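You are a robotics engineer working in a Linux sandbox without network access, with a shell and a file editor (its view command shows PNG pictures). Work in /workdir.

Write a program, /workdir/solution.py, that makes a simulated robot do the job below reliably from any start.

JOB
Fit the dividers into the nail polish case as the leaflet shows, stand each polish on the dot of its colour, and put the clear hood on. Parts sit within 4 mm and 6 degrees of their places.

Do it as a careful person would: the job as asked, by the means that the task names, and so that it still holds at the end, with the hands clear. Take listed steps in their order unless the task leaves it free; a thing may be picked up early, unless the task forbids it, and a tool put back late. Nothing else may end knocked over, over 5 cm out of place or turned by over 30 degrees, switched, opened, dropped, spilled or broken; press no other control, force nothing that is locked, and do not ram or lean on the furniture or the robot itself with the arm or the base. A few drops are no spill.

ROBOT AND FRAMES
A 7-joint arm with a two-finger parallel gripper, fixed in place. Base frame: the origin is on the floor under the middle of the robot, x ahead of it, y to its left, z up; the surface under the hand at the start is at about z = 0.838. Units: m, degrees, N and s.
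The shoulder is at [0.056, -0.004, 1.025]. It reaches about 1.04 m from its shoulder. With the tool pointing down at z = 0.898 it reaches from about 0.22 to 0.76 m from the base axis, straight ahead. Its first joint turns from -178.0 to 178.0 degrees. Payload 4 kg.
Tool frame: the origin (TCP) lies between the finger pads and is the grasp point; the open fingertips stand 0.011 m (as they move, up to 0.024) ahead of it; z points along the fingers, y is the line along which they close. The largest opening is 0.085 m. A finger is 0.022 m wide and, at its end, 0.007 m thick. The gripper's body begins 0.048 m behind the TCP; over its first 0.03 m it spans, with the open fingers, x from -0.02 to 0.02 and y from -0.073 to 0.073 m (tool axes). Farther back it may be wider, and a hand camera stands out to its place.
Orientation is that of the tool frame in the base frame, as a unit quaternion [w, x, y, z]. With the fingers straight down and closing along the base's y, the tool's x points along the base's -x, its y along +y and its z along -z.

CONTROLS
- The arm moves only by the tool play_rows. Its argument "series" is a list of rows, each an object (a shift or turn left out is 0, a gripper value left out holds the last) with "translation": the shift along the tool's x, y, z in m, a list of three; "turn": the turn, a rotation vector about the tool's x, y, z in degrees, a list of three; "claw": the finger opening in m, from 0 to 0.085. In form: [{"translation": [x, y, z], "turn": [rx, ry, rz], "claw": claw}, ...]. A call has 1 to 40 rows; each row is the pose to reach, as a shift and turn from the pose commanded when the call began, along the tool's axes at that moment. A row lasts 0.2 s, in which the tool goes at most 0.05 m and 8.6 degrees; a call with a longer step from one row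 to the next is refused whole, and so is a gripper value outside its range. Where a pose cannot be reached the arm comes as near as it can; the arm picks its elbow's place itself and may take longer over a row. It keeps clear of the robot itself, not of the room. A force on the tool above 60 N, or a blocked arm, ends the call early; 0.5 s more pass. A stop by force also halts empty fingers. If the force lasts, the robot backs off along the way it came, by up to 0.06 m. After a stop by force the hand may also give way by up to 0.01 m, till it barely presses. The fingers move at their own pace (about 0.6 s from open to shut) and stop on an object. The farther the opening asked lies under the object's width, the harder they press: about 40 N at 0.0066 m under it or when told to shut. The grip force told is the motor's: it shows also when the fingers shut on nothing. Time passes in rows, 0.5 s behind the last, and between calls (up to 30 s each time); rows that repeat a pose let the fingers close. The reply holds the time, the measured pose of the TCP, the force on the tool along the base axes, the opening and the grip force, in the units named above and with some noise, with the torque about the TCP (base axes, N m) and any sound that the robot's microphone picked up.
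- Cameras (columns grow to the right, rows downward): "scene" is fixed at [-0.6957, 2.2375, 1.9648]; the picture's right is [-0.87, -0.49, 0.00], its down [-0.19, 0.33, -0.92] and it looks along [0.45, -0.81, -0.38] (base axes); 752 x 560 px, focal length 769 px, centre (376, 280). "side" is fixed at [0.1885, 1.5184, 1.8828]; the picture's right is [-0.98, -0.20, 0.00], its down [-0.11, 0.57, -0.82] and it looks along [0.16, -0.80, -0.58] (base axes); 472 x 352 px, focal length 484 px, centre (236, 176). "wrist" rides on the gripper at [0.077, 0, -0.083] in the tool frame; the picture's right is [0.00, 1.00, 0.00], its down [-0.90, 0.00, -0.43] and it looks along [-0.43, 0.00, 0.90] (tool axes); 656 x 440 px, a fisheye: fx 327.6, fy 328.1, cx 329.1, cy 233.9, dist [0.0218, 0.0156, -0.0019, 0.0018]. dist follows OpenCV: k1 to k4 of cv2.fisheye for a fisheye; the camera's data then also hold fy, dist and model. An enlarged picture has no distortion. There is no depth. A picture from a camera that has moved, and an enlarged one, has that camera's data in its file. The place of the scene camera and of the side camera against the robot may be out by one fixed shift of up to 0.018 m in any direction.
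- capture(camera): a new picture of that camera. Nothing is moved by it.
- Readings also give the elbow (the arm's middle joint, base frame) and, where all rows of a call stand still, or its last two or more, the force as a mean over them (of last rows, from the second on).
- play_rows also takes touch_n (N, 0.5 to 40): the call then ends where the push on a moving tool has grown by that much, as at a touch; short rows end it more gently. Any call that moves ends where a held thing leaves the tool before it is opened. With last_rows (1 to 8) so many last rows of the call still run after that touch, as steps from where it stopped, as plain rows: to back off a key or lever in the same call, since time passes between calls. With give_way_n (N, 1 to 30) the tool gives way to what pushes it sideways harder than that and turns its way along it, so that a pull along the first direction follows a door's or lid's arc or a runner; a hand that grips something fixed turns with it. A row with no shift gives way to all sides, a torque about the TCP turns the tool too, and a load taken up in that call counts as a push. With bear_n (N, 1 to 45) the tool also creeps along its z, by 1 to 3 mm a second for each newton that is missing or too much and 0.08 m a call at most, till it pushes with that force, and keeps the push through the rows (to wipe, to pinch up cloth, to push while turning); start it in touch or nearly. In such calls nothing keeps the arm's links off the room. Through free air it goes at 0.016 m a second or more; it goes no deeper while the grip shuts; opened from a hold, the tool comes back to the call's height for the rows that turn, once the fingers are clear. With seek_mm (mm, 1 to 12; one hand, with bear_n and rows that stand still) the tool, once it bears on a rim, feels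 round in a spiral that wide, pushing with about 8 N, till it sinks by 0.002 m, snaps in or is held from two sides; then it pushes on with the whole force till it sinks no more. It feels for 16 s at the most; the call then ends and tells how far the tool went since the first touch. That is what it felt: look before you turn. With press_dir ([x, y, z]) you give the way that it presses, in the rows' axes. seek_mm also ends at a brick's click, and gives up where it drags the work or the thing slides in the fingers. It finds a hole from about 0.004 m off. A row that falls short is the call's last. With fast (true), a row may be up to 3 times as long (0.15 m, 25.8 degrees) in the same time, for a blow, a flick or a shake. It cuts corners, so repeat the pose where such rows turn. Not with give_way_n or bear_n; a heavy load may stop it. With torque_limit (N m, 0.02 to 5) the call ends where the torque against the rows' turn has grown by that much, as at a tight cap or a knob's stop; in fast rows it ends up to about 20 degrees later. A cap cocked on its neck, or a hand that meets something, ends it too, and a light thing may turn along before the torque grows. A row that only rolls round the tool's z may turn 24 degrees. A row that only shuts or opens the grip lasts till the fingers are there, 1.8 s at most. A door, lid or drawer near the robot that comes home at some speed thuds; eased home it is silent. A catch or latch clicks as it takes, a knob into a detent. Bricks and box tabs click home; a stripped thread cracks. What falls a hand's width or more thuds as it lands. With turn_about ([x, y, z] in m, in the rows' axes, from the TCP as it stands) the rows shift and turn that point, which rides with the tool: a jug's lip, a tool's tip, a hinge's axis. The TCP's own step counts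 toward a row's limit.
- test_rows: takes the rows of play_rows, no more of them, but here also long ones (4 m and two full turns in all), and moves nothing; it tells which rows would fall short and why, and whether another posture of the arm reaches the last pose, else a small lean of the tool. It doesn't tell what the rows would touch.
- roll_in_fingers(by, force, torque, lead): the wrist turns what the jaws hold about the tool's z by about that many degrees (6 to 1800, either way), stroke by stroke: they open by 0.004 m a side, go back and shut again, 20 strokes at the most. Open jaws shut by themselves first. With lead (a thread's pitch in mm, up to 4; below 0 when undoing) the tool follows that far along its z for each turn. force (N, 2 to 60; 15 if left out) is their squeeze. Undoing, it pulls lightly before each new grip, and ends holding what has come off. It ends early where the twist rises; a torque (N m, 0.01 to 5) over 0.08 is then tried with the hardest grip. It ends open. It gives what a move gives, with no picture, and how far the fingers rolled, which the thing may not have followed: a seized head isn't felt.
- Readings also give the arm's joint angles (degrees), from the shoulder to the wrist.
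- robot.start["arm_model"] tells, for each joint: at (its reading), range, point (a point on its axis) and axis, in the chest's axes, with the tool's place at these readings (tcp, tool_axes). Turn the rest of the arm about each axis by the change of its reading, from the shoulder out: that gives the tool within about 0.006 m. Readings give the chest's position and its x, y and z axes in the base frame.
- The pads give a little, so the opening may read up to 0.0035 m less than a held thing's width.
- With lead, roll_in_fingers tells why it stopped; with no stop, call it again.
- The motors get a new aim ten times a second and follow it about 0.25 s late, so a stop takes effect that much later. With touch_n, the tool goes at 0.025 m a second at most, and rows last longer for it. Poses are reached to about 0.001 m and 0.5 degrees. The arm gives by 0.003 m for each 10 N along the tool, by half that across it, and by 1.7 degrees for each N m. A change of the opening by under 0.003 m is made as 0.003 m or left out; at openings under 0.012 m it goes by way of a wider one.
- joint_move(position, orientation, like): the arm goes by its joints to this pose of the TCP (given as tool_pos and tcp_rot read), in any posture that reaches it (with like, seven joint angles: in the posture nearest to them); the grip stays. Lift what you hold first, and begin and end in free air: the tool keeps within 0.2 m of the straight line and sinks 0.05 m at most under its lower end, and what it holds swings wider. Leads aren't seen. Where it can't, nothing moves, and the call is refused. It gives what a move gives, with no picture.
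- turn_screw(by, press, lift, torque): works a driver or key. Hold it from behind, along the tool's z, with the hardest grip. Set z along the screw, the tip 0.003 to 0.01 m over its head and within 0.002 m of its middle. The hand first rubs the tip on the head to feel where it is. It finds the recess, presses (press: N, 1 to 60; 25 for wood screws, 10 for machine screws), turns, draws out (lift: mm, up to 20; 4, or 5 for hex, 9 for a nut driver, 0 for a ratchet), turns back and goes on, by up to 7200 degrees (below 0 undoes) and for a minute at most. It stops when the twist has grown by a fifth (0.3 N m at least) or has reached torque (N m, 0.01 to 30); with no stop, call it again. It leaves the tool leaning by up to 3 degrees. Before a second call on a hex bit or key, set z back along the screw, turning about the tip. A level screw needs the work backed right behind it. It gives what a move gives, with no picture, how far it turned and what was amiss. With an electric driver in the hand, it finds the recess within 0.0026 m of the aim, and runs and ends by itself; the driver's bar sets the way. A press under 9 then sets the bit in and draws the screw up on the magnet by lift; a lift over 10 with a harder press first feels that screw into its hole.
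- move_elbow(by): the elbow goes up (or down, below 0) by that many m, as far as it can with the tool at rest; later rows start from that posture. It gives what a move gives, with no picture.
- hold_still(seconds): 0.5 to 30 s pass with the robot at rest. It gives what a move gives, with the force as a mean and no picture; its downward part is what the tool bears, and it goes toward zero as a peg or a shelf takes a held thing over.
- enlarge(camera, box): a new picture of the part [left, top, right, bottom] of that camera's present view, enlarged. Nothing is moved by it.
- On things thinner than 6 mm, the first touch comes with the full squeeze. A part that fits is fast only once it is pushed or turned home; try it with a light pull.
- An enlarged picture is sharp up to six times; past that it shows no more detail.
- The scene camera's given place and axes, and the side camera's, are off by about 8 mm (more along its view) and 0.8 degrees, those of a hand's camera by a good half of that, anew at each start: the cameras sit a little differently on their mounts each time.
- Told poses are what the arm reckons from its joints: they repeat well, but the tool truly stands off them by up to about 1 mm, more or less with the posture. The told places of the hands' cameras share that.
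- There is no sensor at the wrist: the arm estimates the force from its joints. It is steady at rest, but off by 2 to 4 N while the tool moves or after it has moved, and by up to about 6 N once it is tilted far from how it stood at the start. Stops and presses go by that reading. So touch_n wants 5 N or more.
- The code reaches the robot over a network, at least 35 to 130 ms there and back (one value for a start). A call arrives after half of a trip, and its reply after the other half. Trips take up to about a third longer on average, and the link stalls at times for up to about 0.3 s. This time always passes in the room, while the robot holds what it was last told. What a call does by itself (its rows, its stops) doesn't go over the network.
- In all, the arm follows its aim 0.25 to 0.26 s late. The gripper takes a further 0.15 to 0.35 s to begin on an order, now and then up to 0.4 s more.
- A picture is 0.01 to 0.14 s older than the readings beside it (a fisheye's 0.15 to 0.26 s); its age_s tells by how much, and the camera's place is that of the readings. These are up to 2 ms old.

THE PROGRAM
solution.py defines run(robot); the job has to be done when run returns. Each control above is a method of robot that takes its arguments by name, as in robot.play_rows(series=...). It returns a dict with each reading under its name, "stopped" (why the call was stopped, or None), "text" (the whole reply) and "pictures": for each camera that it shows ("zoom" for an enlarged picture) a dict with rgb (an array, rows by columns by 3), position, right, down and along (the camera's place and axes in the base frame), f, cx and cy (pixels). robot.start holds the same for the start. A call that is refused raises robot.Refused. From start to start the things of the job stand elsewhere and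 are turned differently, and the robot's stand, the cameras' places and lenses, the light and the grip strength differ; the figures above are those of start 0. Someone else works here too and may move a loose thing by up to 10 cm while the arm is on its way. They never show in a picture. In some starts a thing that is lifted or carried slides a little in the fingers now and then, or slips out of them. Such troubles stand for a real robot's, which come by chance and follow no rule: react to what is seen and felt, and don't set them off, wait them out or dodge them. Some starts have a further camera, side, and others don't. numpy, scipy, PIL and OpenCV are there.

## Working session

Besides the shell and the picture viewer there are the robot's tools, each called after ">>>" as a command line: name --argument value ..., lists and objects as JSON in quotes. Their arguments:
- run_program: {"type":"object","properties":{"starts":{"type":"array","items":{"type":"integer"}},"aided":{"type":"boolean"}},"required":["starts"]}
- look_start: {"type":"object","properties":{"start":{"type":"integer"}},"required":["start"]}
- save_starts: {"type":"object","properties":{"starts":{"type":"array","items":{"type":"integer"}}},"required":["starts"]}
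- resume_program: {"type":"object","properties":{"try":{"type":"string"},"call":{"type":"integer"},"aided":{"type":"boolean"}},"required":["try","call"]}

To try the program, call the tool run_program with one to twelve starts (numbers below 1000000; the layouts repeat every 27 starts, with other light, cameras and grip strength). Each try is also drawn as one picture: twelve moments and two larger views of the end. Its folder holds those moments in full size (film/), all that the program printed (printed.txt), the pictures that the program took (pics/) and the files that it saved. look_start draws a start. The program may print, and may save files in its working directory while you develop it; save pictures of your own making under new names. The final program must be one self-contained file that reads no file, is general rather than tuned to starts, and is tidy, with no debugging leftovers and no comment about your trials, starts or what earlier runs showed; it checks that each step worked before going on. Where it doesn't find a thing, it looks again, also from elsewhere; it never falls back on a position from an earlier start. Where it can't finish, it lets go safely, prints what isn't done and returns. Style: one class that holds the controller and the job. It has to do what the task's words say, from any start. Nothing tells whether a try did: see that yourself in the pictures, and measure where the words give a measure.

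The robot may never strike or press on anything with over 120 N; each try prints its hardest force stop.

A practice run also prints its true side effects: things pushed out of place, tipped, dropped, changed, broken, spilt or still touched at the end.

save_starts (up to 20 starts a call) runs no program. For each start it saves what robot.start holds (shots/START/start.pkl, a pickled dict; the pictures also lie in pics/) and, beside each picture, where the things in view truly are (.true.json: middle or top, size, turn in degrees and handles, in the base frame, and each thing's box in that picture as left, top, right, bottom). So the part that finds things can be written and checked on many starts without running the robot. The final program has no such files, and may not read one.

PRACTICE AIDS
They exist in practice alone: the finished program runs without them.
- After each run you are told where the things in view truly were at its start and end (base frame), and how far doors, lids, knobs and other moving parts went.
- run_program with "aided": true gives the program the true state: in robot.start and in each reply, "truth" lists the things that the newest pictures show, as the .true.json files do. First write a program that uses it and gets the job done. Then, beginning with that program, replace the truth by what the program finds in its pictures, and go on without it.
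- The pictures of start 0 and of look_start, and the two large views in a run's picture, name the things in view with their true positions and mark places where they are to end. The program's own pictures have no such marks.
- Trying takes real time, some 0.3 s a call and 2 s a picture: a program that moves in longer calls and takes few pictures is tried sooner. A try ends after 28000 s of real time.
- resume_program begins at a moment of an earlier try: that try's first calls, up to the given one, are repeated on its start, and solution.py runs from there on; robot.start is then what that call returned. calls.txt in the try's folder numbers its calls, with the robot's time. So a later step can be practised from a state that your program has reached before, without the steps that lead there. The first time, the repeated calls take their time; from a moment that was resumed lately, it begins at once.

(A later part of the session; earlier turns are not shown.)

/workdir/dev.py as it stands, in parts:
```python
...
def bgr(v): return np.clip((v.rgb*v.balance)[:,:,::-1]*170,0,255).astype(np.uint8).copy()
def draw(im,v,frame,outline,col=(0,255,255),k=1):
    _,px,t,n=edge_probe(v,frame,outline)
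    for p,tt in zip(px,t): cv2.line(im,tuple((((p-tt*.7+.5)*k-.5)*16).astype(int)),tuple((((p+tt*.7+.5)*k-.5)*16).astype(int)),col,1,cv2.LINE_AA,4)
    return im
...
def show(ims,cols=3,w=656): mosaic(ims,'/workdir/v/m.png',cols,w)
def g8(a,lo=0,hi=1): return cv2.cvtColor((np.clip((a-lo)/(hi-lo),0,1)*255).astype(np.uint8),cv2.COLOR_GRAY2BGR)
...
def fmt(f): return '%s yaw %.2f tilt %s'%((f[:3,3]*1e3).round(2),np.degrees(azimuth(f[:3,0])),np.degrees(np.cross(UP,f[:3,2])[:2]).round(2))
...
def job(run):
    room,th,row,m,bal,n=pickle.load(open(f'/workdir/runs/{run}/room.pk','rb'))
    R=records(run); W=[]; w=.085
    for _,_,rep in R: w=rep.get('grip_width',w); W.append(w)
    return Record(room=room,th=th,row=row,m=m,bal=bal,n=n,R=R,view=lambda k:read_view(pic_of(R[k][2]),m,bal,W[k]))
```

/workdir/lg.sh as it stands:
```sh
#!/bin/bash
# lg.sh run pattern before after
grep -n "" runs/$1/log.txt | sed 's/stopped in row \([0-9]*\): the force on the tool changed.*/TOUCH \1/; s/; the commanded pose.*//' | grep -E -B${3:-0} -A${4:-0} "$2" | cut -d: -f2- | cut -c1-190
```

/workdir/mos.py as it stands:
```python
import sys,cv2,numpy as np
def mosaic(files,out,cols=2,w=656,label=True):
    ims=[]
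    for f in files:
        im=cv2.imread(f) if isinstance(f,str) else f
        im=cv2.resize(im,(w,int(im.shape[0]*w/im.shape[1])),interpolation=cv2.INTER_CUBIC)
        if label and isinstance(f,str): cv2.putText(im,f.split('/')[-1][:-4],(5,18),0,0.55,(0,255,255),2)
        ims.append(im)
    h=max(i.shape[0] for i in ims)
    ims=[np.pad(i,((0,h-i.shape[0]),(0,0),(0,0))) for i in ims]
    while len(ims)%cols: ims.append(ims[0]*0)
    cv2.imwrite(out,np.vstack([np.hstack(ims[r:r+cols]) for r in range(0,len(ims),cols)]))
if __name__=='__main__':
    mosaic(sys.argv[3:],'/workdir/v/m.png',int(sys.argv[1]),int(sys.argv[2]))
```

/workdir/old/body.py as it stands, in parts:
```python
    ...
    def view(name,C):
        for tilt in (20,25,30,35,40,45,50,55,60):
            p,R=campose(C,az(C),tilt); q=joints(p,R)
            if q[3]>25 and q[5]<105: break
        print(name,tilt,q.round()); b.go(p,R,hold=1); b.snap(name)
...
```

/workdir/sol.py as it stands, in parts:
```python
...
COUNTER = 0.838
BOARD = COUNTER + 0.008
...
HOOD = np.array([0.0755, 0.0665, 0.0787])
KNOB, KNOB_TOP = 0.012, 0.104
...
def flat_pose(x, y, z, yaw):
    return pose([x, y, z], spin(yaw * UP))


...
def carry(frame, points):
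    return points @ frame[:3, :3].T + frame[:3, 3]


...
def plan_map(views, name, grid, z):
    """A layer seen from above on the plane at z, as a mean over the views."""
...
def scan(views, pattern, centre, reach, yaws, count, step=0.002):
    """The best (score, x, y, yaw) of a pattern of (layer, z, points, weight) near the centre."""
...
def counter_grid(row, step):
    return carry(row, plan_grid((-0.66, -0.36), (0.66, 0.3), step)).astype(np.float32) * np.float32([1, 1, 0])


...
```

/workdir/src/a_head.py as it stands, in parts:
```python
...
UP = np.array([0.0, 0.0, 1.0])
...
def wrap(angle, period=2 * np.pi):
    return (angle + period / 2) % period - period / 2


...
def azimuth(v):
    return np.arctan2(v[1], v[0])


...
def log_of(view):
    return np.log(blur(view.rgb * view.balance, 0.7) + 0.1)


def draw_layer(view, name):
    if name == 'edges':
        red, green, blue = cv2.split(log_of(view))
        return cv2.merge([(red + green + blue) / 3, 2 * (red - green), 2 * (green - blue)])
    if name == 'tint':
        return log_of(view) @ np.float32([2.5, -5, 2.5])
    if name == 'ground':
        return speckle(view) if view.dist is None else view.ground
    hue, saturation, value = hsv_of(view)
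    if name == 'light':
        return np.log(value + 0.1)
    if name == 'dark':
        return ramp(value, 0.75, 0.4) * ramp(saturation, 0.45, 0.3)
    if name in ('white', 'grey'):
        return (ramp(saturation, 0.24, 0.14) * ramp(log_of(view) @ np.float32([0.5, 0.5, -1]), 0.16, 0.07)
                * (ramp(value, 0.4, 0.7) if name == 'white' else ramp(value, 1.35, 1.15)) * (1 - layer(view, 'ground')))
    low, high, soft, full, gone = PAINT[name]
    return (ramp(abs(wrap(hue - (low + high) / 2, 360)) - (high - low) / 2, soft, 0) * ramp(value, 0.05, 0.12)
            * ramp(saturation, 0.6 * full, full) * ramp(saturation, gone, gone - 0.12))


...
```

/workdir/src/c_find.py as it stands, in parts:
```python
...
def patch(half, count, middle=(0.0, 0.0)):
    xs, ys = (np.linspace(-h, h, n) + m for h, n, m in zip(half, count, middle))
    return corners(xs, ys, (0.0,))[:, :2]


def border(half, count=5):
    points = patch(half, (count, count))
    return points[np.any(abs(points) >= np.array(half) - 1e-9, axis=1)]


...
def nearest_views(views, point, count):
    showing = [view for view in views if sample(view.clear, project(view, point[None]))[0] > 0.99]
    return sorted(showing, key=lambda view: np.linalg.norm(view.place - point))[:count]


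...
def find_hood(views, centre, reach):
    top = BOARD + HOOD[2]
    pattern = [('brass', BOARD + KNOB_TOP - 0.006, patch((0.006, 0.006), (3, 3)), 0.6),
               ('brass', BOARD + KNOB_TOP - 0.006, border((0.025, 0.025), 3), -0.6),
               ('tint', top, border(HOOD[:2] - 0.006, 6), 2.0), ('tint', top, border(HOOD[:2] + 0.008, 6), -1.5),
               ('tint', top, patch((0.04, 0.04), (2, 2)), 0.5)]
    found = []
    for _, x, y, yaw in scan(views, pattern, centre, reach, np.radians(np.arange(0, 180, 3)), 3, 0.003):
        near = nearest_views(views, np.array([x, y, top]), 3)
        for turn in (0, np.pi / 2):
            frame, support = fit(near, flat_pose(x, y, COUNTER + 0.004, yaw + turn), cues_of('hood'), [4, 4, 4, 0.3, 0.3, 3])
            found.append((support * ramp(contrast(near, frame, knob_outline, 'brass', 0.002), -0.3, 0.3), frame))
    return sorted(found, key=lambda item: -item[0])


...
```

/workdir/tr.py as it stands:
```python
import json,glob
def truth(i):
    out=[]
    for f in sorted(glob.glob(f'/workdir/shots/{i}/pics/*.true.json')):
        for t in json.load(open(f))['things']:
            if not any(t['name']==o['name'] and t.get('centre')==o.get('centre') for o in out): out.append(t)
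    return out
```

```bash
cd /workdir && sed -n 250,470p src/f_robot.py; cat ev.py sl.py
```

```text
        """The case as it is seen from where the hand is now, if it is still about where it was."""
        frame = self.things['case']
        view = hidden(self.uncovered(self.zoom(carry(frame, bounds('case')))),
                      {name: self.things[name] for name in self.seated if name != 'hood'})
        fitted, support = fit([view], frame, cues_of('case'), [1.5, 1.5, 0.01, 0.01, 0.01, 1])
        note('case again', support, change_text(frame, fitted), fitted)  #D
        upright = tilt_of(self.tool) > 145
        if support < least - 0.08 * (not upright) or np.linalg.norm(fitted[:3, 3] - frame[:3, 3]) > 0.0035:
            return None
        if upright:
            self.set_case(fitted)
        return fitted

    def search_case(self):
        """Find the case anew from high above."""
        place = self.things['case'][:3, 3]
        for side in (0.0, 0.1, -0.1):
            if self.rise_over(place - 0.1 * self.row[:3, 1] + side * self.row[:3, 0]):
                score, frame = find_case([self.uncovered(self.look())], place, 0.16, self.seated)[0]
                note('search case', score, frame)  #D
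                if score > 0.2:
                    self.set_case(frame)
                    if self.find_case_again() is not None:
                        return
        raise RuntimeError('the case is not in sight')

    def review(self):
        """Look at the parts in the case from two sides, and strike those that are not in their places off the list."""
        views, place = [], self.things['case'][:3, 3]
        for side in (-0.07, 0.07):
            tool = eye_pose(level(place - 0.04 * self.row[:3, 1] + side * self.row[:3, 0], 1.17), 0, 20)
            self.travel(tool, OPEN)
            views.append(self.zoom(carry(self.things['case'], bounds('hood', 0.005))))
        if self.find_case_again(0.5) is None:
            self.search_case()
        for name in [name for name in self.seated if name in DOTS]:
            frame = self.measure([hidden(view, self.in_front(view, name)) for view in views], name)
            self.check_seat(name, self.things['case'], frame)

    def in_front(self, view, name):
        """The case's other bottles that stand nearer to the camera."""
        distances = {other: np.linalg.norm(self.things[other][:3, 3] - view.place) for other in self.seated if other in DOTS}
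        return {other: self.things[other] for other, distance in distances.items() if distance < distances[name]}

    def find_in_hand(self):
        held = self.held
        frame = self.tool @ held.frame
        fitted, score = find_held(self.zoom(carry(frame, bounds(held.name, 0.012))), held.name, frame, held.width)
        note('in hand', held.name, score, change_text(self.tool, fitted @ np.linalg.inv(frame) @ self.tool), fitted)  #D
        if score < 0.25:
            raise RuntimeError(f'the {held.name} part is not in the fingers as it should be')
        held.frame = np.linalg.inv(self.tool) @ fitted

    # -------------------------------------------------------------- handling

    def pick(self, plan):
        """Take a part and lift it; tells whether the plan still held when the part was seen from close by."""
        name, width, hold = plan.name, plan.grasp.width, plan.pick @ plan.grasp.tool
        rise = rise_of(name) * UP
        self.travel(shifted(self.things[name] @ hold, rise), width + 0.04)
        frame = self.find_again(name)
        target = frame @ hold
        if ease_of(self.room, self.things, name, frame, target[None], width)[0] < 0.45:
            return False
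        self.glide(shifted(target, 0.8 * rise), 0.01, width + SPARE)
        self.glide(target, 0.005, touch_n=8)
        self.set_fingers(width - 0.008)
        if not max(width - 0.005, 0.002) < self.opening < width + 0.003:
            self.set_fingers(width + SPARE)
            raise RuntimeError(f'the fingers missed the {name} part')
        slip = change_between(self.tool, target) * [1, 0, 1, 0, 1, 0]
        self.held = Record(name=name, width=width, origin=frame, frame=nudged(np.eye(4), slip) @ np.linalg.inv(plan.grasp.tool))
        del self.things[name]
        self.seated.pop(name, None)
        self.glide(shifted(self.aimed, 0.02 * UP), 0.005)
        self.glide(shifted(target, rise), 0.015)
        return True

    def holding_over(self, goal, height):
        return shifted(goal, height * UP) @ np.linalg.inv(self.held.frame)

    def best_turn(self, goal):
        """The goal, turned so that the hand has the most room there with the part as it is held; or None."""
        grasp = Record(tool=np.linalg.inv(self.held.frame), width=self.held.width)
        options = best_turns(self.room, self.things, self.held.name, goal, [grasp])
        return options[0].turn if options else None

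    def lower(self, goal):
        """Lower the held part toward the goal till it touches; gives how high over it it stopped."""
        stop = self.play(straight(self.aimed, self.holding_over(goal, -0.005), 0.002), touch_n=7)
        height = (self.tool @ self.held.frame)[2, 3] - goal[2, 3]
        note('lowered', height, stop)  #D
        return height

    def let_go(self, frame):
        name, width = self.held.name, self.held.width
        self.things[name], self.held = frame, None
        self.set_fingers(width + SPARE)
        self.glide(shifted(self.aimed, 0.03 * UP), 0.01)
        self.glide(shifted(self.aimed, (rise_of(name) - 0.03) * UP), 0.02, width + (SPARE if name in DOTS else 0.04))

    def put_aside(self, goals):
        """Set the held part down on the counter, at the first of the goals where the hand has room."""
        name = self.held.name
        for goal in goals:
            turn = self.best_turn(goal)
            if turn is None:
                continue
            self.travel(self.holding_over(goal @ turn, rise_of(name)))
            self.find_in_hand()
            self.glide(self.holding_over(goal @ turn, 0.8 * rise_of(name)), 0.01)
            self.glide(self.holding_over(goal @ turn, 0.015), 0.005, touch_n=8)
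            if self.lower(goal @ turn) < 0.008:
                self.let_go(goal)
                return self.find_again(name)
            self.glide(self.holding_over(goal @ turn, rise_of(name)), 0.01)
        raise RuntimeError(f'there is no place for the {name} part')

    def line_up(self):
        """Bring the held part over its seat, by fresh pictures of the case and of the part; gives the seat's pose."""
        name = self.held.name
        least = 0.55
        for _ in range(5):
            turn = self.best_turn(self.things['case'] @ seat_of(name))
            if turn is None:
                break
            self.travel(self.holding_over(self.things['case'] @ seat_of(name) @ turn, rise_of(name)))
            self.find_in_hand()
            if self.find_case_again(least) is None:
                self.search_case()
                least = 0.35
                continue
            goal = self.things['case'] @ seat_of(name) @ turn
            miss = change_between(self.aimed, self.holding_over(goal, rise_of(name)))
            if np.linalg.norm(miss[:3]) < 0.004 and np.linalg.norm(miss[3:]) < np.radians(3):
                return goal
        raise RuntimeError(f'the {name} part cannot be brought over its place')

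    def put_in(self):
        name = self.held.name
        for x, y, turn in FEELERS:
            goal = nudged(self.line_up(), [x / 1000, y / 1000, 0, 0, 0, np.radians(turn)])
            self.glide(self.holding_over(goal, 0.93 * rise_of(name)), 0.01)
            self.play(straight(self.aimed, self.holding_over(goal, WALL + 0.006), 0.005), touch_n=8)
            if self.lower(goal) < 0.012:
                break
            self.glide(self.holding_over(goal, rise_of(name)), 0.01)
        else:
            raise RuntimeError(f'the {name} part does not go in')
        self.let_go(self.things['case'] @ seat_of(name))
        self.seated[name] = seat_of(name)
        case = self.find_case_again()
        if case is None:
            raise RuntimeError('the case is not where it should be')
        self.check_seat(name, case, self.find_again(name))

    def check_seat(self, name, case, frame):
        """Strike a part off the list if it is not seen close enough to its place in the case."""
        miss = 1.0 if frame is None else np.linalg.norm(change_between(case @ seat_of(name), frame)[:3])
        note('SEAT', name, miss * 1e3)  #D
        if miss > 0.003:
            del self.seated[name]
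            self.things[name] = self.things[name] if frame is None else frame

    def next_move(self, name):
        """The plan that seats a part, or that first moves it or another one to a better place."""
        seat = [(self.things['case'] @ seat_of(name), 0.0)]
        plan = plan_move(self.room, self.things, name, seat)
        if name in DOTS and (plan is None or plan.ease < 1):
            plan = plan_move(self.room, self.things, name, seat + resting_places(self.room, self.things, name))
        if plan is None and kind_of(name) in LENGTH and 'hood' in self.things:
            plan = plan_move(self.room, self.things, 'hood', resting_places(self.room, self.things, 'hood'))
        if plan is None:
            raise RuntimeError(f'the hand has no room to take the {name} part')
        plan.seats = plan.goal is seat[0][0]
        note('PLAN', plan.name, 'seat' if plan.seats else plan.goal, plan_text(plan, self.things))  #D
        return plan

    def do_step(self, name):
        for _ in range(6):
            if name in self.seated:
                return
            if name not in self.things:
                raise RuntimeError(f'the {name} part is not in sight')
            plan = self.next_move(name)
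            if self.pick(plan):
                self.put_in() if plan.seats else self.put_aside([plan.goal])
        raise RuntimeError(f'the {name} part could not be fitted')

    def back_off(self):
        """After trouble: go up, and set down what the fingers still hold."""
        self.play(straight(self.aimed, shifted(self.aimed, np.clip(1.02 - self.aimed[2, 3], 0.0, 0.09) * UP), 0.01))
        if self.held:
            name = self.held.name
            goals = resting_places(self.room, {**self.things, name: self.held.origin}, name)
            self.put_aside([self.held.origin] + [goal for goal, _ in goals])

    def work(self):
        for attempt in range(4):
            try:
                if attempt:
                    self.back_off()
                if self.row is None:
                    self.find_work()
                self.survey()
                for name in STEPS[:-1]:
                    self.do_step(name)
                self.review()
                for name in STEPS:
                    self.do_step(name)
                break
            except (RuntimeError, self.robot.Refused) as trouble:
                print(f'Trouble: {trouble}')
                note('TROUBLE', trouble)  #D
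                self.look()  #D
        print('Not done:', ', '.join(name for name in STEPS if name not in self.seated) or 'nothing')


def run(robot):
    Fitter(robot).work()
"""python3 ev.py run [pattern]: estimates in the log against the recorded truth"""
from dev import *
import re
NAMES={'grey':'long grey divider','brown':'short brown divider','hood':'clear hood','case':'nail polish case'}
MID={'grey':.017,'brown':.017,'hood':.052,'case':.011}
def rows(run):
    R=records(run); out=[]; tool=None; T=[]
    for _,_,rep in R:
        if 'tcp_rot' in rep:
            w,x,y,z=rep['tcp_rot']; tool=pose(rep['tool_pos'],Rotation.from_quat([x,y,z,w]).as_matrix())
        T.append(tool)
    for l in open(f'/workdir/runs/{run}/log.txt'):
        m=re.match(r'\[(\d+)\] (again|in hand|case again) ?(grey \d|brown \d|[a-z]+)? ([-\d.]+) .*?(d\[.*?\]) .*\[([-\d. ]+)\] yaw ([-\d.]+) tilt \[([-\d. ]+)\]',l)
        if not m: continue
        n,what,name,sup,d,p,yaw,ti=m.groups(); n=int(n); name=name or 'case'; k=kind_of(name)
        p=np.array(p.split(),float)/1e3; tx,ty=np.radians(np.array(ti.split(),float)); ax=np.array([ty,-tx,np.sqrt(max(0,1-tx*tx-ty*ty))])
        c=p+MID.get(k,.036)*ax
        ts=[t for t in R[n][2].get('truth',[]) if t['name']==NAMES.get(k,k+' nail polish')]
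        if not ts: continue
        t=min(ts,key=lambda t:np.linalg.norm(c-t['centre']))
        e=(c-t['centre'])*1e3
        out.append(Record(n=n,what=what,name=name,kind=k,sup=float(sup),e=e,et=e@spin(azimuth(T[n][:3,0] if abs(T[n][2,0])<.9 else T[n][:3,2])*UP),lean=180-tilt_of(T[n]),d=d,yaw=wrap(float(yaw)-t['yaw'],180),tilt=np.degrees(np.arccos(ax[2])),t=t,tool=T[n]))
    return out
if __name__=='__main__':
    for run in sys.argv[2:]:
        print(run)
        for r in rows(run):
            s='%d %s %s sup %.2f err(hand x,y,z) %s yaw %.1f tilt %.0f/%d lean %.0f %s'%(r.n,r.what,r.name,r.sup,r.et.round(1),r.yaw if r.kind not in DOTS else 0,r.tilt,r.t['tilt'],r.lean,r.d)
            if re.search(sys.argv[1],s): print(s)
"""true movement of held parts in the hand, per carry"""
from ev import *
def tool_of(rep):
    w,x,y,z=rep['tcp_rot']; return pose(rep['tool_pos'],Rotation.from_quat([x,y,z,w]).as_matrix())
for run in sys.argv[1:]:
    R=records(run); cur=None; out=[]
    for n,(name,kw,rep) in enumerate(R):
        if 'tcp_rot' not in rep or 'truth' not in rep: continue
        T=tool_of(rep); hold=rep['grip_force']>8 and rep['grip_width']>.002
        ts=[t for t in rep['truth'] if ('polish' in t['name'] or 'divider' in t['name'] or 'hood' in t['name']) and 'board' not in t['name'] and 'case' not in t['name']]
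        if hold and cur is None and ts:
            t=min(ts,key=lambda t:np.linalg.norm(T[:3,3]+.03*T[:3,2]-t['centre'])); cur=[t['name'],n,carry(np.linalg.inv(T),np.array(t['centre'])),np.zeros(3),rep['grip_force'],rep['t']]; ev=[]
        elif cur:
            c=[t for t in ts if t['name']==cur[0]]
            if hold and c:
                p=min((carry(np.linalg.inv(T),np.array(t['centre']))-cur[2] for t in c),key=np.linalg.norm)*1e3
                if np.linalg.norm(p-cur[3])>2: ev.append('%d:%s(lean %.0f,t+%.0f)'%(n,p.round(1),180-tilt_of(T),rep['t']-cur[5])); cur[3]=p
            if not hold:
                if 'left the tool' in (rep.get('stopped') or ''): ev.append('OUT at %d t+%.1f'%(n,rep['t']-cur[5]))
                out.append('%s@%d %s'%(cur[0].replace(' nail polish','').replace(' divider',''),cur[1],' '.join(ev)) if ev else '.'); F=cur[4]; cur=None
    print(run,'grip',F if out else '',' | '.join(out))
```

```bash
cd /workdir && ls runs | tail -30; ./lg.sh 017_start31 'TROUBLE|LOST|PLAN' 3 1 | head -60; echo; ./lg.sh 017_start39 'TROUBLE|LOST|hood' 3 2 | head -80; python3 sl.py $(cd runs; ls -d 017_*)
```

```text
012_start21
012_start26
012_start4
013_start10
013_start15
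013_start22
013_start23
013_start24
013_start25
013_start3
013_start5
013_start6
013_start8
014_start0
014_start22
015_start22
016_start22
016_start28
016_start29
016_start30
016_start32
016_start34
017_start29
017_start30
017_start31
017_start33
017_start36
017_start37
017_start38
017_start39
[61] candidate yellow 0.4482 [313.5 602.3 847.5] yaw 0.0 tilt [0. 0.]
[61] candidate orange 0.5051 [401.9 492.3 844.8] yaw 0.0 tilt [0. 0.]
[61] candidate red 0.373 [303.8 527.7 844.4] yaw -0.0 tilt [-0.  0.]
[61] PLAN grey 1 seat m24.4 e2.04 w4 lean 0>0 q7 17>87
[61]   route 0.9194 22
--
[78] case again 0.9249 d[-0.1 -0.1 -0. ] r[-0. -0.  0.] [453.8 339.1 850. ] yaw -51.4 tilt [-0. -0.]
[79] again grey 1 0.8126 1.0 d[-0.3  0.5 -0. ] r[ 0.1 -0.  -0. ] [469.6 352.1 850. ] yaw -51.4 tilt [ 0.1 -0.1]
[79] SEAT grey 1 0.5366
[79] PLAN grey 2 seat m24.3 e2.04 w4 lean 3>0 q7 19>87
[79]   route 0.98 17
--
[96] case again 0.9032 d[-0.5  0.6  0. ] r[ 0.  -0.   0.1] [454.  339.7 850. ] yaw -51.3 tilt [-0. -0.]
[97] again grey 2 0.8088 1.0 d[-0.2 -0.2 -0. ] r[-0.  -0.   0.1] [438.  327.3 850. ] yaw -51.2 tilt [-0.  0.]
[97] SEAT grey 2 0.3175
[97] PLAN brown 1 seat m23.5 e1.19 w4 lean 0>0 q7 24>0
[97]   route 0.98 17
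--
[114] case again 0.8768 d[ 0.1  0.2 -0. ] r[-0. -0. -0.] [454.2 339.4 850. ] yaw -51.2 tilt [-0. -0.]
[115] again brown 1 0.8335 1.0 d[ 0.  -0.8  0. ] r[-0.8 -0.  -0.2] [469.2 320.8 850. ] yaw 38.7 tilt [-0.6 -0.5]
[115] SEAT brown 1 0.8221
[115] TROUBLE the hand has no room to take the brown 2 part
[117]    play 6 [ 469.3  321.8 1020. ] err [-0.4  0.6  0.1] 0.1 F [-0.4, 0.9, -1.6] w 0.044 0.2 q [35 31 -5 69  3 81 -1]  
--
[159] candidate yellow 0.4541 [313.4 602.2 847.7] yaw 0.0 tilt [0. 0.]
[159] candidate orange 0.4955 [401.9 492.3 845. ] yaw 0.0 tilt [0. 0.]
[159] candidate red 0.3755 [303.6 527.7 844.7] yaw -0.0 tilt [0. 0.]
[159] TROUBLE the hand has no room to take the brown 2 part
[161]    play 1 [ 224.   688.7 1162.3] err [0.1 0.3 0.1] 0.1 F [-0.9, -0.8, -0.3] w 0.0852 0.1 q [76 42 -2 28  2 85  0]  
--
[204] candidate yellow 0.457 [313.4 602.3 847.8] yaw 0.0 tilt [0. 0.]
[204] candidate orange 0.4857 [402.  492.2 845.3] yaw 0.0 tilt [0. 0.]
[204] candidate red 0.3769 [303.8 527.8 844.5] yaw -0.0 tilt [-0. -0.]
[204] TROUBLE the hand has no room to take the brown 2 part
[206]    play 1 [ 224.2  688.5 1162.3] err [-0.1  0.   0.2] 0.2 F [-0.1, 0.3, 0.4] w 0.0852 0.0 q [ 72  43 -18  29  14  85  -4]  
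--
[248] candidate yellow 0.4481 [313.5 602.4 847.4] yaw -0.0 tilt [0. 0.]
[248] candidate orange 0.4769 [402.  492.3 845.1] yaw -0.0 tilt [0. 0.]
[248] candidate red 0.3805 [303.7 527.8 844.5] yaw -0.0 tilt [ 0. -0.]
[248] TROUBLE the hand has no room to take the brown 2 part

[51]    play 9 [ 580.8  249.6 1165.7] err [ 0.2 -0.1 -0.2] 0.3 F [0.8, -0.1, -0.4] w 0.0853 0.1 q [ 12  24 -25  59  13  79  -7]  
[52]   route 1.0 8
[53]    play 9 [ 584.9  382.7 1165.7] err [-0.4  0.  -0.4] 0.2 F [1.0, -0.2, -0.6] w 0.0853 0.0 q [ 27  37 -25  39  18  87  -7]  
[54] hood 0.4499 [ 628.7 -395.5  843.2] yaw 94.1 tilt [-0.  -0.1]
[54] grey [0.71, 0.5, 0.12]
[54] brown [0.5, 0.32]
--
[125] case again 0.875 d[-0.   0.2  0. ] r[-0. -0.  0.] [524.9 -11.8 850.1] yaw -91.0 tilt [0. 0.]
[126] again brown 1 0.9101 1.0 d[-0.2  0.5  0. ] r[ 0.7  0.  -0.2] [524.4 -34.3 850.1] yaw -1.2 tilt [ 0.7 -0. ]
[126] SEAT brown 1 0.549
[126] PLAN hood [ 394.4 -323.4  838. ] yaw 94.1 tilt [0. 0.] m21.0 e1.58 w24 lean 10>10 q7 -23>-15
[126]   route 0.98 14
[127]    play 15 [ 627.3 -393.6 1041.6] err [ 1.   0.8 -0.3] 0.2 F [-0.1, -1.0, -0.6] w 0.0641 0.1 q [-30  52  12  26  -6  93 -19]  
[128] again hood 0.474 1.0 d[0.6 1.2 0. ] r[-0.  -0.   0.2] [ 627.5 -395.   843.2] yaw 94.3 tilt [-0.  -0.1]
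[129]    play 3 [ 626.  -393.  1023.6] err [1.1 0.9 0.9] 0.2 F [-0.1, -2.2, -0.9] w 0.038 0.0 q [-30  51  12  32  -6  88 -19]  
[130]    play 16 [ 626.  -393.   951.6] err [0.8 0.1 1.5] 0.2 F [-0.3, -0.9, 0.4] w 0.038 0.2 q [-29  51  12  45  -6  75 -19]  
--
[133]    play 6 [ 626.  -393.  1041.6] err [ 1.1  0.3 -1.4] 0.2 F [1.3, -1.5, -2.9] w 0.0235 26.6 q [-30  52  12  28  -6  92 -19]  
[133]   route 0.993 11
[134]    play 12 [ 393.3 -321.8 1039.4] err [ 0.1 -0.   0.4] 0.2 F [0.6, -1.2, -2.1] w 0.0235 26.7 q [-32  15  13  92  -2  64 -10]  
[135] in hand hood 0.648 d[ 1.1  0.1 -3.9] r[-0.  0.  0.] [ 394.7 -324.   932.5] yaw -85.7 tilt [-0.1 -0. ]
[136]    play 4 [ 393.2 -321.4 1017.3] err [ 0.1  0.1 -0. ] 0.2 F [1.2, -0.3, -3.3] w 0.0235 26.4 q [-32  16  13  95  -2  60 -10]  
[137]    play 13 [ 393.2 -321.4  960.3] err [ 0.2 -0.3 -0.4] 0.2 F [0.4, -0.3, -2.3] w 0.0235 26.1 q [-33  19  13 101  -3  50  -9]  
--
[139]    play 3 [ 393.8 -321.3  946.4] err [0.  0.  0.1] 0.0 F [0.2, -0.4, 0.2] w 0.0377 0.0 q [-33  20  13 103  -3  48  -9]  
[140]    play 5 [ 393.8 -321.3  976.4] err [-0.4  0.  -0.2] 0.0 F [0.6, 0.4, -1.5] w 0.038 0.1 q [-33  18  13 100  -3  53  -9]  
[141]    play 5 [ 393.7 -321.3 1036.4] err [ 0.  -0.6 -0.4] 0.0 F [1.3, -1.5, -0.3] w 0.0641 0.0 q [-32  15  14  92  -2  63 -10]  
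[142] again hood 0.7511 1.0 d[-0.1 -0.3  0.1] r[ 0.  -0.   0.3] [ 394.7 -323.5  838.1] yaw 94.4 tilt [0. 0.]
[142] PLAN brown 2 seat m23.3 e1.01 w4 lean 5>5 q7 34>-2
[142]   route 1.0 13
--
[329] SEAT orange 1.1902
[329] again red 0.6063 0.5187 d[-0.4  0.8  0. ] r[-0. -0. -0.] [485.9  35.2 850.1] yaw -91.0 tilt [0. 0.]
[329] SEAT red 0.8956
[329] PLAN hood seat m23.9 e3.00 w24 lean 0>0 q7 18>-29
[329]   route 1.0 11
[330]    play 12 [ 394.7 -323.5 1036.7] err [-1.  -0.1 -1.3] 0.2 F [1.2, -0.1, -0.2] w 0.0644 0.1 q [-30  22  21  81  -8  78  26]  
[331] again hood 0.7125 1.0 d[0.4 0.5 0.1] r[ 0. -0.  0.] [ 394.2 -323.   838.2] yaw 94.4 tilt [0. 0.]
[332]    play 3 [ 394.2 -323.1 1018.8] err [-0.9  0.1 -0.6] 0.2 F [-0.1, -1.5, 0.3] w 0.0383 0.0 q [-30  23  21  84  -8  75  26]  
[333]    play 16 [ 394.2 -323.1  946.8] err [-0.2 -0.  -0.5] 0.2 F [1.7, -0.5, 0.9] w 0.0383 0.0 q [-31  27  20  92 -10  63  28]  
[334]    play 3 [ 394.1 -323.1  946.7] err [-0.5 -0.4 -0.4] 0.3 F [1.0, -0.8, 2.3] w 0.0235 26.5 q [-31  27  20  92 -10  63  28]  
[335]    play 6 [ 394.  -323.2  966.6] err [-0.  -0.3 -1. ] 0.2 F [1.3, -0.3, 0.5] w 0.0212 19.5 q [-31  26  20  90 -10  66  27]  
[336] LOST hood [ 393.6 -323.4  973.6] yaw -25.8 tilt [-0.2  0.2] stopped in row 1: the held thing left the tool
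[336] TROUBLE the hood part slipped out of the fingers
[338]    play 5 [ 393.6 -323.4 1020. ] err [0.1 0.3 0.4] 0.1 F [0.8, -0.2, 0.4] w 0.0168 0.0 q [-31  23  21  84  -8  75  26]  
[338]   route 1.0 24
--
[375] SEAT orange 1.2269
[375] again red 0.5123 0.5417 d[-0.5  0.6  0. ] r[-0.  0. -0.] [485.7  35.5 850. ] yaw -91.0 tilt [ 0. -0.]
[375] SEAT red 0.8075
[375] hood 0.0964 [526.9  70.  842.7] yaw 90.0 tilt [-0.  0.]
[375]   route 1.0 8
[376]    play 9 [ 440.6   52.3 1065.7] err [-0.2  0.4  0.2] 0.2 F [0.8, -1.0, -0.7] w 0.0847 0.1 q [-11  -3 -17 109  -2  54   2]  
--
[380] SEAT orange 1.1622
[380] again red 0.5331 0.5186 d[-0.6  0.4  0. ] r[-0. -0.  0.] [485.6  35.4 850. ] yaw -91.1 tilt [ 0. -0.]
[380] SEAT red 0.736
[380] TROUBLE the hood part is not in sight
[382]    play 1 [ 441.1  -73.4 1065.7] err [ 0.  -0.3  0.3] 0.1 F [1.2, 1.0, 0.2] w 0.0847 0.0 q [-19  -2  -7 109  -1  54   1]  
[382]   route 1.0 17
--
[421] SEAT orange 1.211
[421] again red 0.5329 0.5075 d[-0.6  0.4  0. ] r[-0. -0.  0.] [485.6  35.8 850. ] yaw -91.1 tilt [ 0. -0.]
[421] SEAT red 0.6901
[421] hood 0.0901 [526.7  70.1 842.8] yaw 90.1 tilt [-0.  0.]
[421]   route 1.0 8
[422]    play 9 [ 440.8   52.5 1065.7] err [-0.1  0.   0.1] 0.3 F [2.6, 1.4, -0.8] w 0.0847 0.0 q [-11  -3 -18 109  -2  54   2]  
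--
[426] SEAT orange 1.2696
[426] again red 0.5697 0.5324 d[-0.5  0.6  0. ] r[-0. -0. -0.] [485.8  35.6 850. ] yaw -91.0 tilt [ 0. -0.]
[426] SEAT red 0.7689
[426] TROUBLE the hood part is not in sight
[428]    play 1 [ 441.1  -73.3 1065.7] err [-0.2 -0.3  0.2] 0.2 F [-0.2, 0.9, -0.7] w 0.0847 0.1 q [-20  -2  -8 109  -1  54   1]  
[428]   route 1.0 17
--
[467] SEAT orange 1.2797
[467] again red 0.5917 0.5257 d[-0.1  0.3  0. ] r[ 0. -0. -0.] [485.6  35.  850. ] yaw -91.1 tilt [ 0. -0.]
[467] SEAT red 0.2634
[467] hood 0.0977 [539.6  55.8 844.2] yaw 59.7 tilt [ 0.1 -0. ]
[467]   route 1.0 8
017_start29 grip 26.6 . | . | . | . | . | . | . | . | . | . | . | . | . | . | .
017_start30 grip 20.0 . | . | . | . | . | . | . | . | green@219 222:[ 0.4 -1.2  3.1](lean 10,t+10) | . | . | yellow@284 293:[ 0.7  1.9 -0.1](lean 69,t+22) | . | red@321 329:[0.4 0.2 2. ](lean 0,t+15) | .
017_start31 grip 38.0 . | . | .
017_start33 grip 31.0 . | . | . | . | . | . | . | . | . | . | . | . | . | . | .
017_start36 grip 20.3 . | . | . | . | . | . | . | . | . | . | . | yellow@260 266:[-0.3 -2.  -0.2](lean 70,t+13) | . | . | .
017_start37 grip 25.7 . | . | . | . | . | . | . | . | . | . | . | . | . | . | .
017_start38 grip 31.0 . | . | . | . | . | . | . | . | . | . | . | . | . | . | .
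017_start39 grip 26.5 . | . | . | . | . | . | . | . | . | . | . | . | orange@293 296:[ 1.8 -2.   1.1](lean 70,t+10) | . | clear hood@334 335:[-1.7 -0.2 19.3](lean 0,t+2) OUT at 336 t+2.3
```

```bash
cd /workdir && cat > t30.py <<'E'
from dev import *
J=job('017_start39')
R=J.R
caps=[n for n in range(338,375) if R[n][0]=='capture']
print(caps)
V=[J.view(n) for n in caps]
T=[t for t in R[caps[-1]][2]['truth']]
for n in caps:
    for t in R[n][2]['truth']:
        if 'hood' in t['name']: print(n,t['centre'],t['yaw'],t.get('tilt'))
print(fmt(J.row))
print(carry(np.linalg.inv(J.row),np.array([.394,-.323,.84])))
ims=[]
for v in V:
    im=bgr(v); draw(im,v,flat_pose(.394,-.323,COUNTER,np.radians(94.4)),hood_outline); ims.append(im)
show(ims[3:12],3)
E
python3 t30.py
```

```text
[340, 342, 344, 346, 348, 350, 353, 355, 357, 359, 361, 363, 365, 367, 369]
340 [0.394, -0.323, 0.89] -86.0 0
342 [0.394, -0.323, 0.89] -86.0 0
344 [0.394, -0.323, 0.89] -86.0 0
346 [0.394, -0.323, 0.89] -86.0 0
348 [0.394, -0.323, 0.89] -86.0 0
350 [0.394, -0.323, 0.89] -86.0 0
353 [0.394, -0.323, 0.89] -86.0 0
355 [0.394, -0.323, 0.89] -86.0 0
357 [0.394, -0.323, 0.89] -86.0 0
359 [0.394, -0.323, 0.89] -86.0 0
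361 [0.394, -0.323, 0.89] -86.0 0
363 [0.394, -0.323, 0.89] -86.0 0
365 [0.394, -0.323, 0.89] -86.0 0
367 [0.394, -0.323, 0.89] -86.0 0
369 [0.394, -0.323, 0.89] -86.0 0
[550.43 -11.4  838.  ] yaw -90.00 tilt [0. 0.]
[ 0.31160038 -0.15643417  0.002     ]
```

View /workdir/v/m.png

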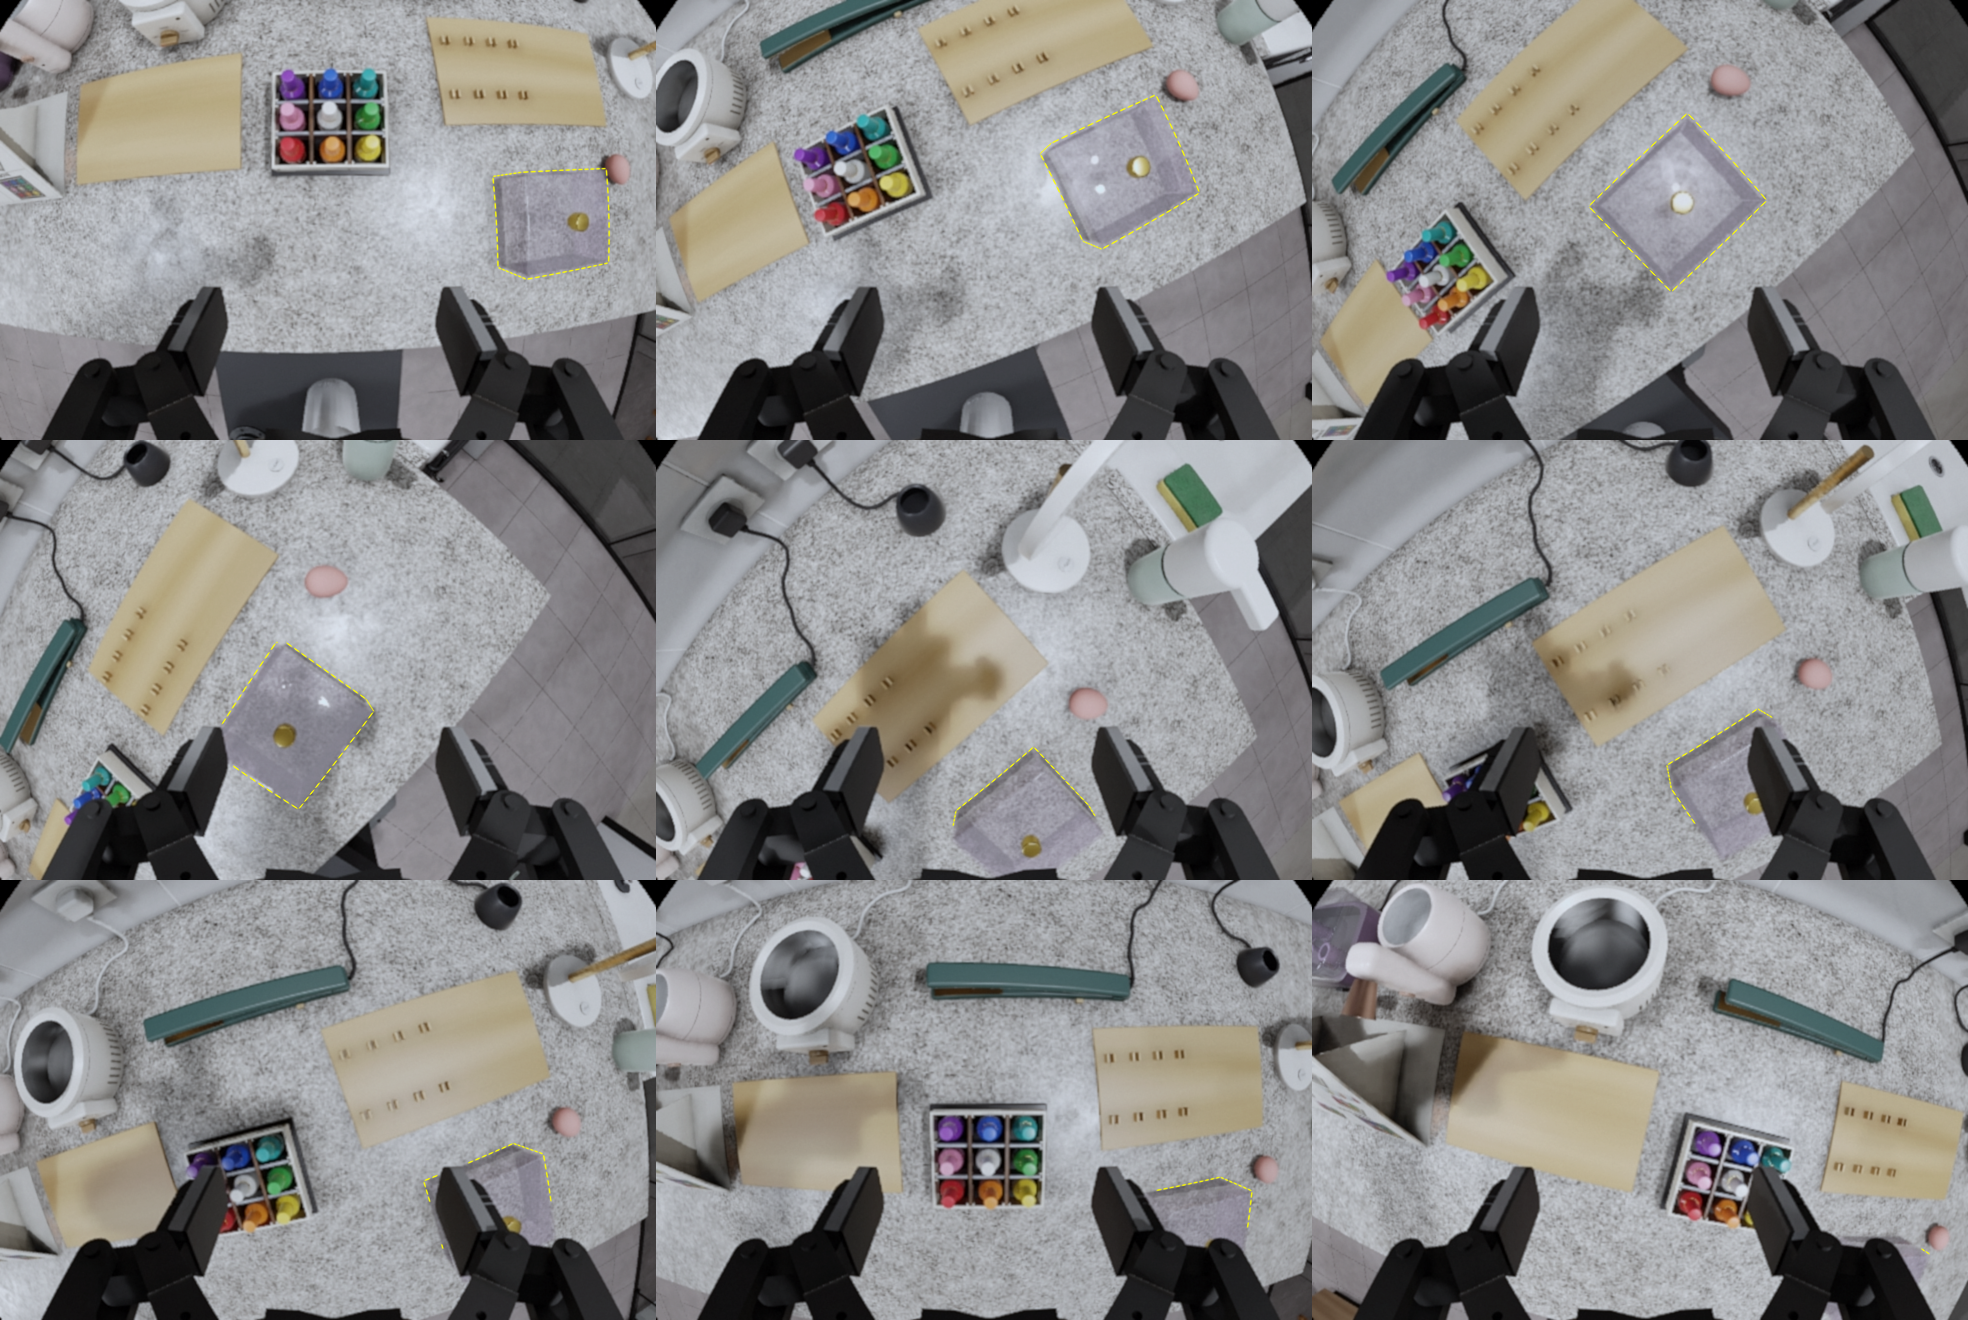

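```bash
cd /workdir && cat > t31.py <<'E'
from dev import *
J=job('017_start39')
R=J.R
caps=[n for n in range(338,368) if R[n][0]=='capture']
V=[J.view(n) for n in caps]
top = BOARD + HOOD[2]
pattern = [('brass', BOARD + KNOB_TOP - 0.006, patch((0.006, 0.006), (3, 3)), 0.6),
           ('brass', BOARD + KNOB_TOP - 0.006, border((0.025, 0.025), 3), -0.6),
           ('tint', top, border(HOOD[:2] - 0.006, 6), 2.0), ('tint', top, border(HOOD[:2] + 0.008, 6), -1.5),
           ('tint', top, patch((0.04, 0.04), (2, 2)), 0.5)]
for r in scan(V, pattern, J.row[:3,3], .55, np.radians(np.arange(0, 180, 3)), 10, 0.003): print(np.round(r,3))
grid=counter_grid(J.row,.002)
ims=[g8(plan_map(V,'tint',grid,top),-.5,.8)[::-1],g8(plan_map(V,'brass',grid,BOARD+KNOB_TOP-.006))[::-1]]
show(ims,1,1200)
E
python3 t31.py
```

```text
[0.72  0.525 0.072 1.571]
[0.619 0.615 0.021 0.524]
[0.613 0.498 0.057 1.885]
[ 0.605  0.396 -0.318  1.623]
[0.561 0.606 0.072 1.571]
[0.548 0.477 0.045 0.576]
[0.477 0.714 0.534 1.309]
[ 0.466  0.495 -0.033  1.466]
[ 0.462  0.483 -0.     0.785]
[0.427 0.438 0.063 1.833]
```

View /workdir/v/m.png

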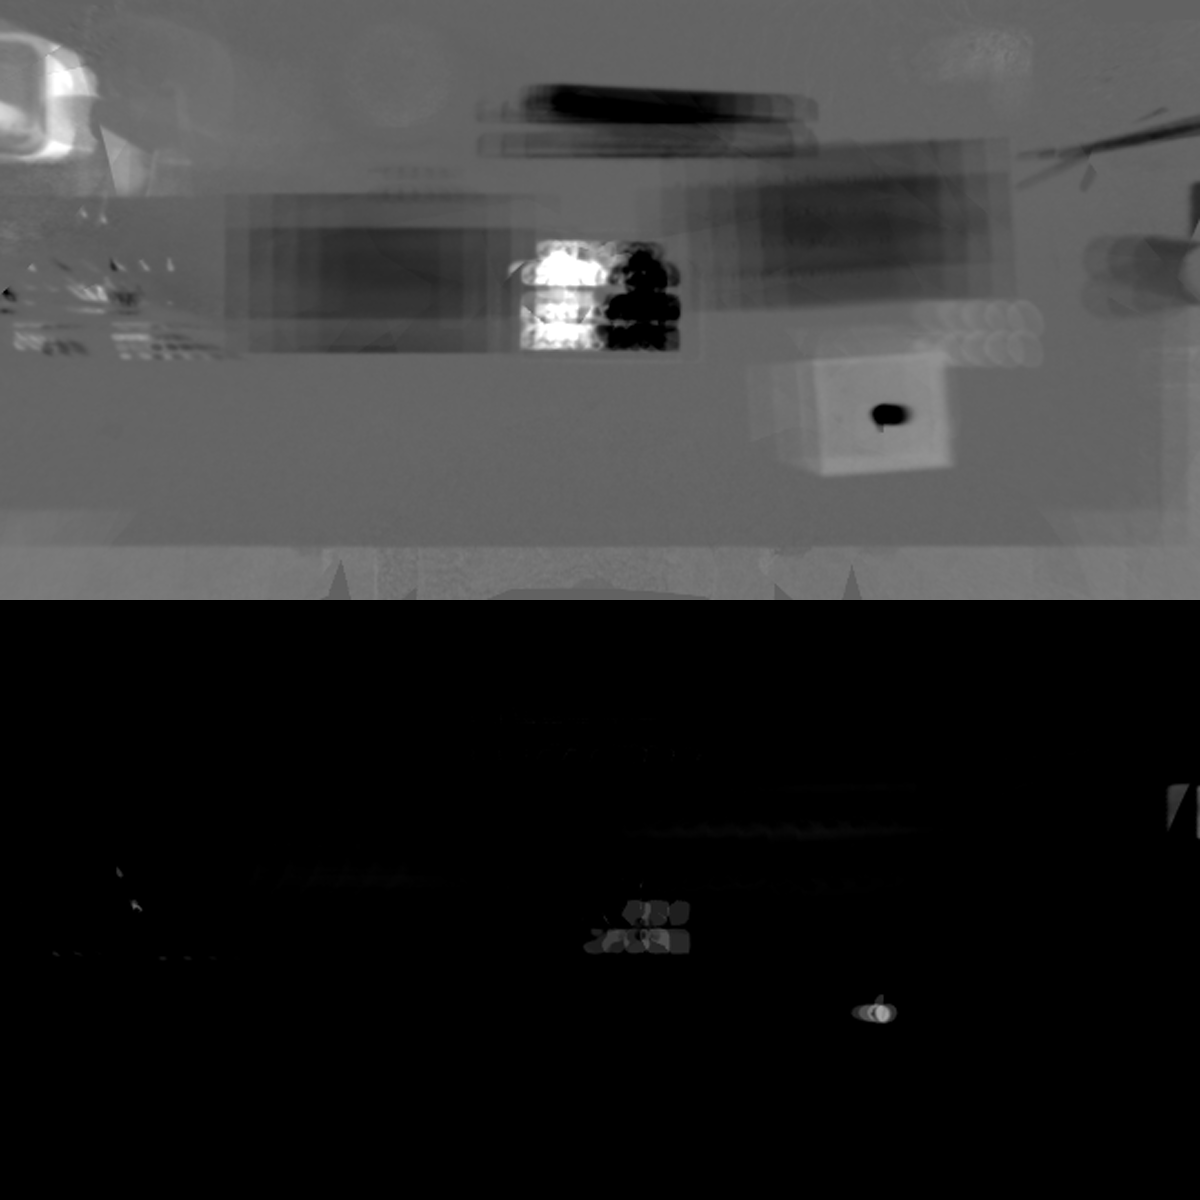

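```bash
cd /workdir && python3 - <<'E'
import re
p='src/a_head.py'; s=open(p).read()
s=s.replace("return log_of(view) @ np.float32([2.5, -5, 2.5])","return np.clip(log_of(view) @ np.float32([2.5, -5, 2.5]), -0.45, 0.35)")
open(p,'w').write(s)
p='src/c_find.py'; s=open(p).read()
s=s.replace("""    top = BOARD + HOOD[2]
    pattern = [('brass', BOARD + KNOB_TOP - 0.006, patch((0.006, 0.006), (3, 3)), 0.6),
               ('brass', BOARD + KNOB_TOP - 0.006, border((0.025, 0.025), 3), -0.6),""","""    top, knob = COUNTER + 0.004 + HOOD[2], COUNTER + KNOB_TOP - 0.002
    pattern = [('brass', knob, patch((0.006, 0.006), (3, 3)), 0.6), ('brass', knob, border((0.025, 0.025), 3), -0.6),""")
s=s.replace("np.radians(np.arange(0, 180, 3)), 3, 0.003):\n        near = nearest_views(views, np.array([x, y, top]), 3)","np.radians(np.arange(0, 180, 3)), 5, 0.003):\n        near = nearest_views(views, np.array([x, y, top]), 3)")
open(p,'w').write(s)
E
cat > t32.py <<'E'
from dev import *
def surveys(run):
    J=job(run); out=[]; cur=[]
    L=open(f'runs/{run}/log.txt').read().splitlines()
    for l in L:
        m=re.match(r'\[(\d+)\] hood ',l)
        if m:
            n=int(m.group(1)); caps=[k for k in range(n,0,-1) if J.R[k][0]=='capture'][:14][::-1]
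            yield J,caps
import re
for run in sys.argv[1:]:
    for i,(J,caps) in enumerate(surveys(run)):
        if i>1: break
        V=[J.view(n) for n in caps]
        T=[t for n in caps for t in J.R[n][2].get('truth',[]) if t['name']=='clear hood'][-1]
        F=find_hood(V,J.row[:3,3],.55)
        c=lambda f:(f[:3,3]+.052*UP-T['centre'])*1e3
        print(run,'best %.2f'%F[0][0],c(F[0][1]).round(1),round(wrap(np.degrees(azimuth(F[0][1][:3,0]))-T['yaw'],180),1),'others',[round(s,2) for s,f in F[1:] if np.linalg.norm(c(f))>15][:2],'rot90',[round(s,2) for s,f in F[1:] if np.linalg.norm(c(f))<15][:1],flush=True)
E
(python3 t32.py 017_start39 017_start29 017_start30 017_start31 017_start33 017_start36 017_start37 > v/o1.txt 2>&1 & python3 t32.py 017_start38 016_start22 016_start28 016_start32 016_start34 > v/o2.txt 2>&1; wait); cat v/o1.txt v/o2.txt
```

```text
017_start39 best 0.43 [ 2.9 -0.8 -2.6] 0.3 others [np.float64(0.1), np.float64(0.1)] rot90 [np.float64(0.19)]
017_start39 best 0.45 [-0.2 -0.1 -0.5] -0.2 others [np.float64(0.14), np.float64(0.11)] rot90 [np.float64(0.14)]
017_start29 best 0.67 [ 0.4 -0.3 -1.3] 0.5 others [np.float64(0.19), np.float64(0.12)] rot90 [np.float64(0.17)]
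017_start30 best 0.72 [-0.3  0.2 -2.4] 0.1 others [np.float64(0.11), np.float64(0.1)] rot90 [np.float64(0.25)]
017_start31 best 0.61 [ 2.2  0.4 -2. ] -0.1 others [np.float64(0.08), np.float64(0.08)] rot90 [np.float64(0.2)]
017_start31 best 0.72 [ 1.8  0.4 -1.1] 0.1 others [np.float64(0.08), np.float64(0.08)] rot90 [np.float64(0.19)]
017_start33 best 0.77 [ 1.2  0.1 -0.7] -0.2 others [np.float64(0.12), np.float64(0.1)] rot90 [np.float64(0.24)]
017_start36 best 0.62 [ 0.2  0.8 -1.3] 0.2 others [np.float64(0.12), np.float64(0.11)] rot90 [np.float64(0.16)]
017_start37 best 0.68 [-0.1 -0.  -0.6] -0.3 others [np.float64(0.14), np.float64(0.12)] rot90 [np.float64(0.21)]
017_start38 best 0.73 [-0.3  1.1 -0.2] -0.6 others [np.float64(0.16), np.float64(0.13)] rot90 [np.float64(0.17)]
017_start38 best 0.74 [-0.1  0.5 -1.1] -0.2 others [np.float64(0.11), np.float64(0.1)] rot90 [np.float64(0.27)]
016_start22 best 0.67 [ 2.   0.6 -1.3] 0.5 others [np.float64(0.17), np.float64(0.16)] rot90 [np.float64(0.26)]
016_start28 best 0.71 [ 0.  -0.7 -0.8] -0.2 others [np.float64(0.15), np.float64(0.12)] rot90 [np.float64(0.24)]
016_start32 best 0.50 [ 0.2  0.8 -1. ] -1.3 others [np.float64(0.11), np.float64(0.1)] rot90 [np.float64(0.16)]
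016_start34 best 0.51 [ 0.4 -0.8 -3.5] -0.6 others [np.float64(0.1), np.float64(0.1)] rot90 [np.float64(0.14)]
```

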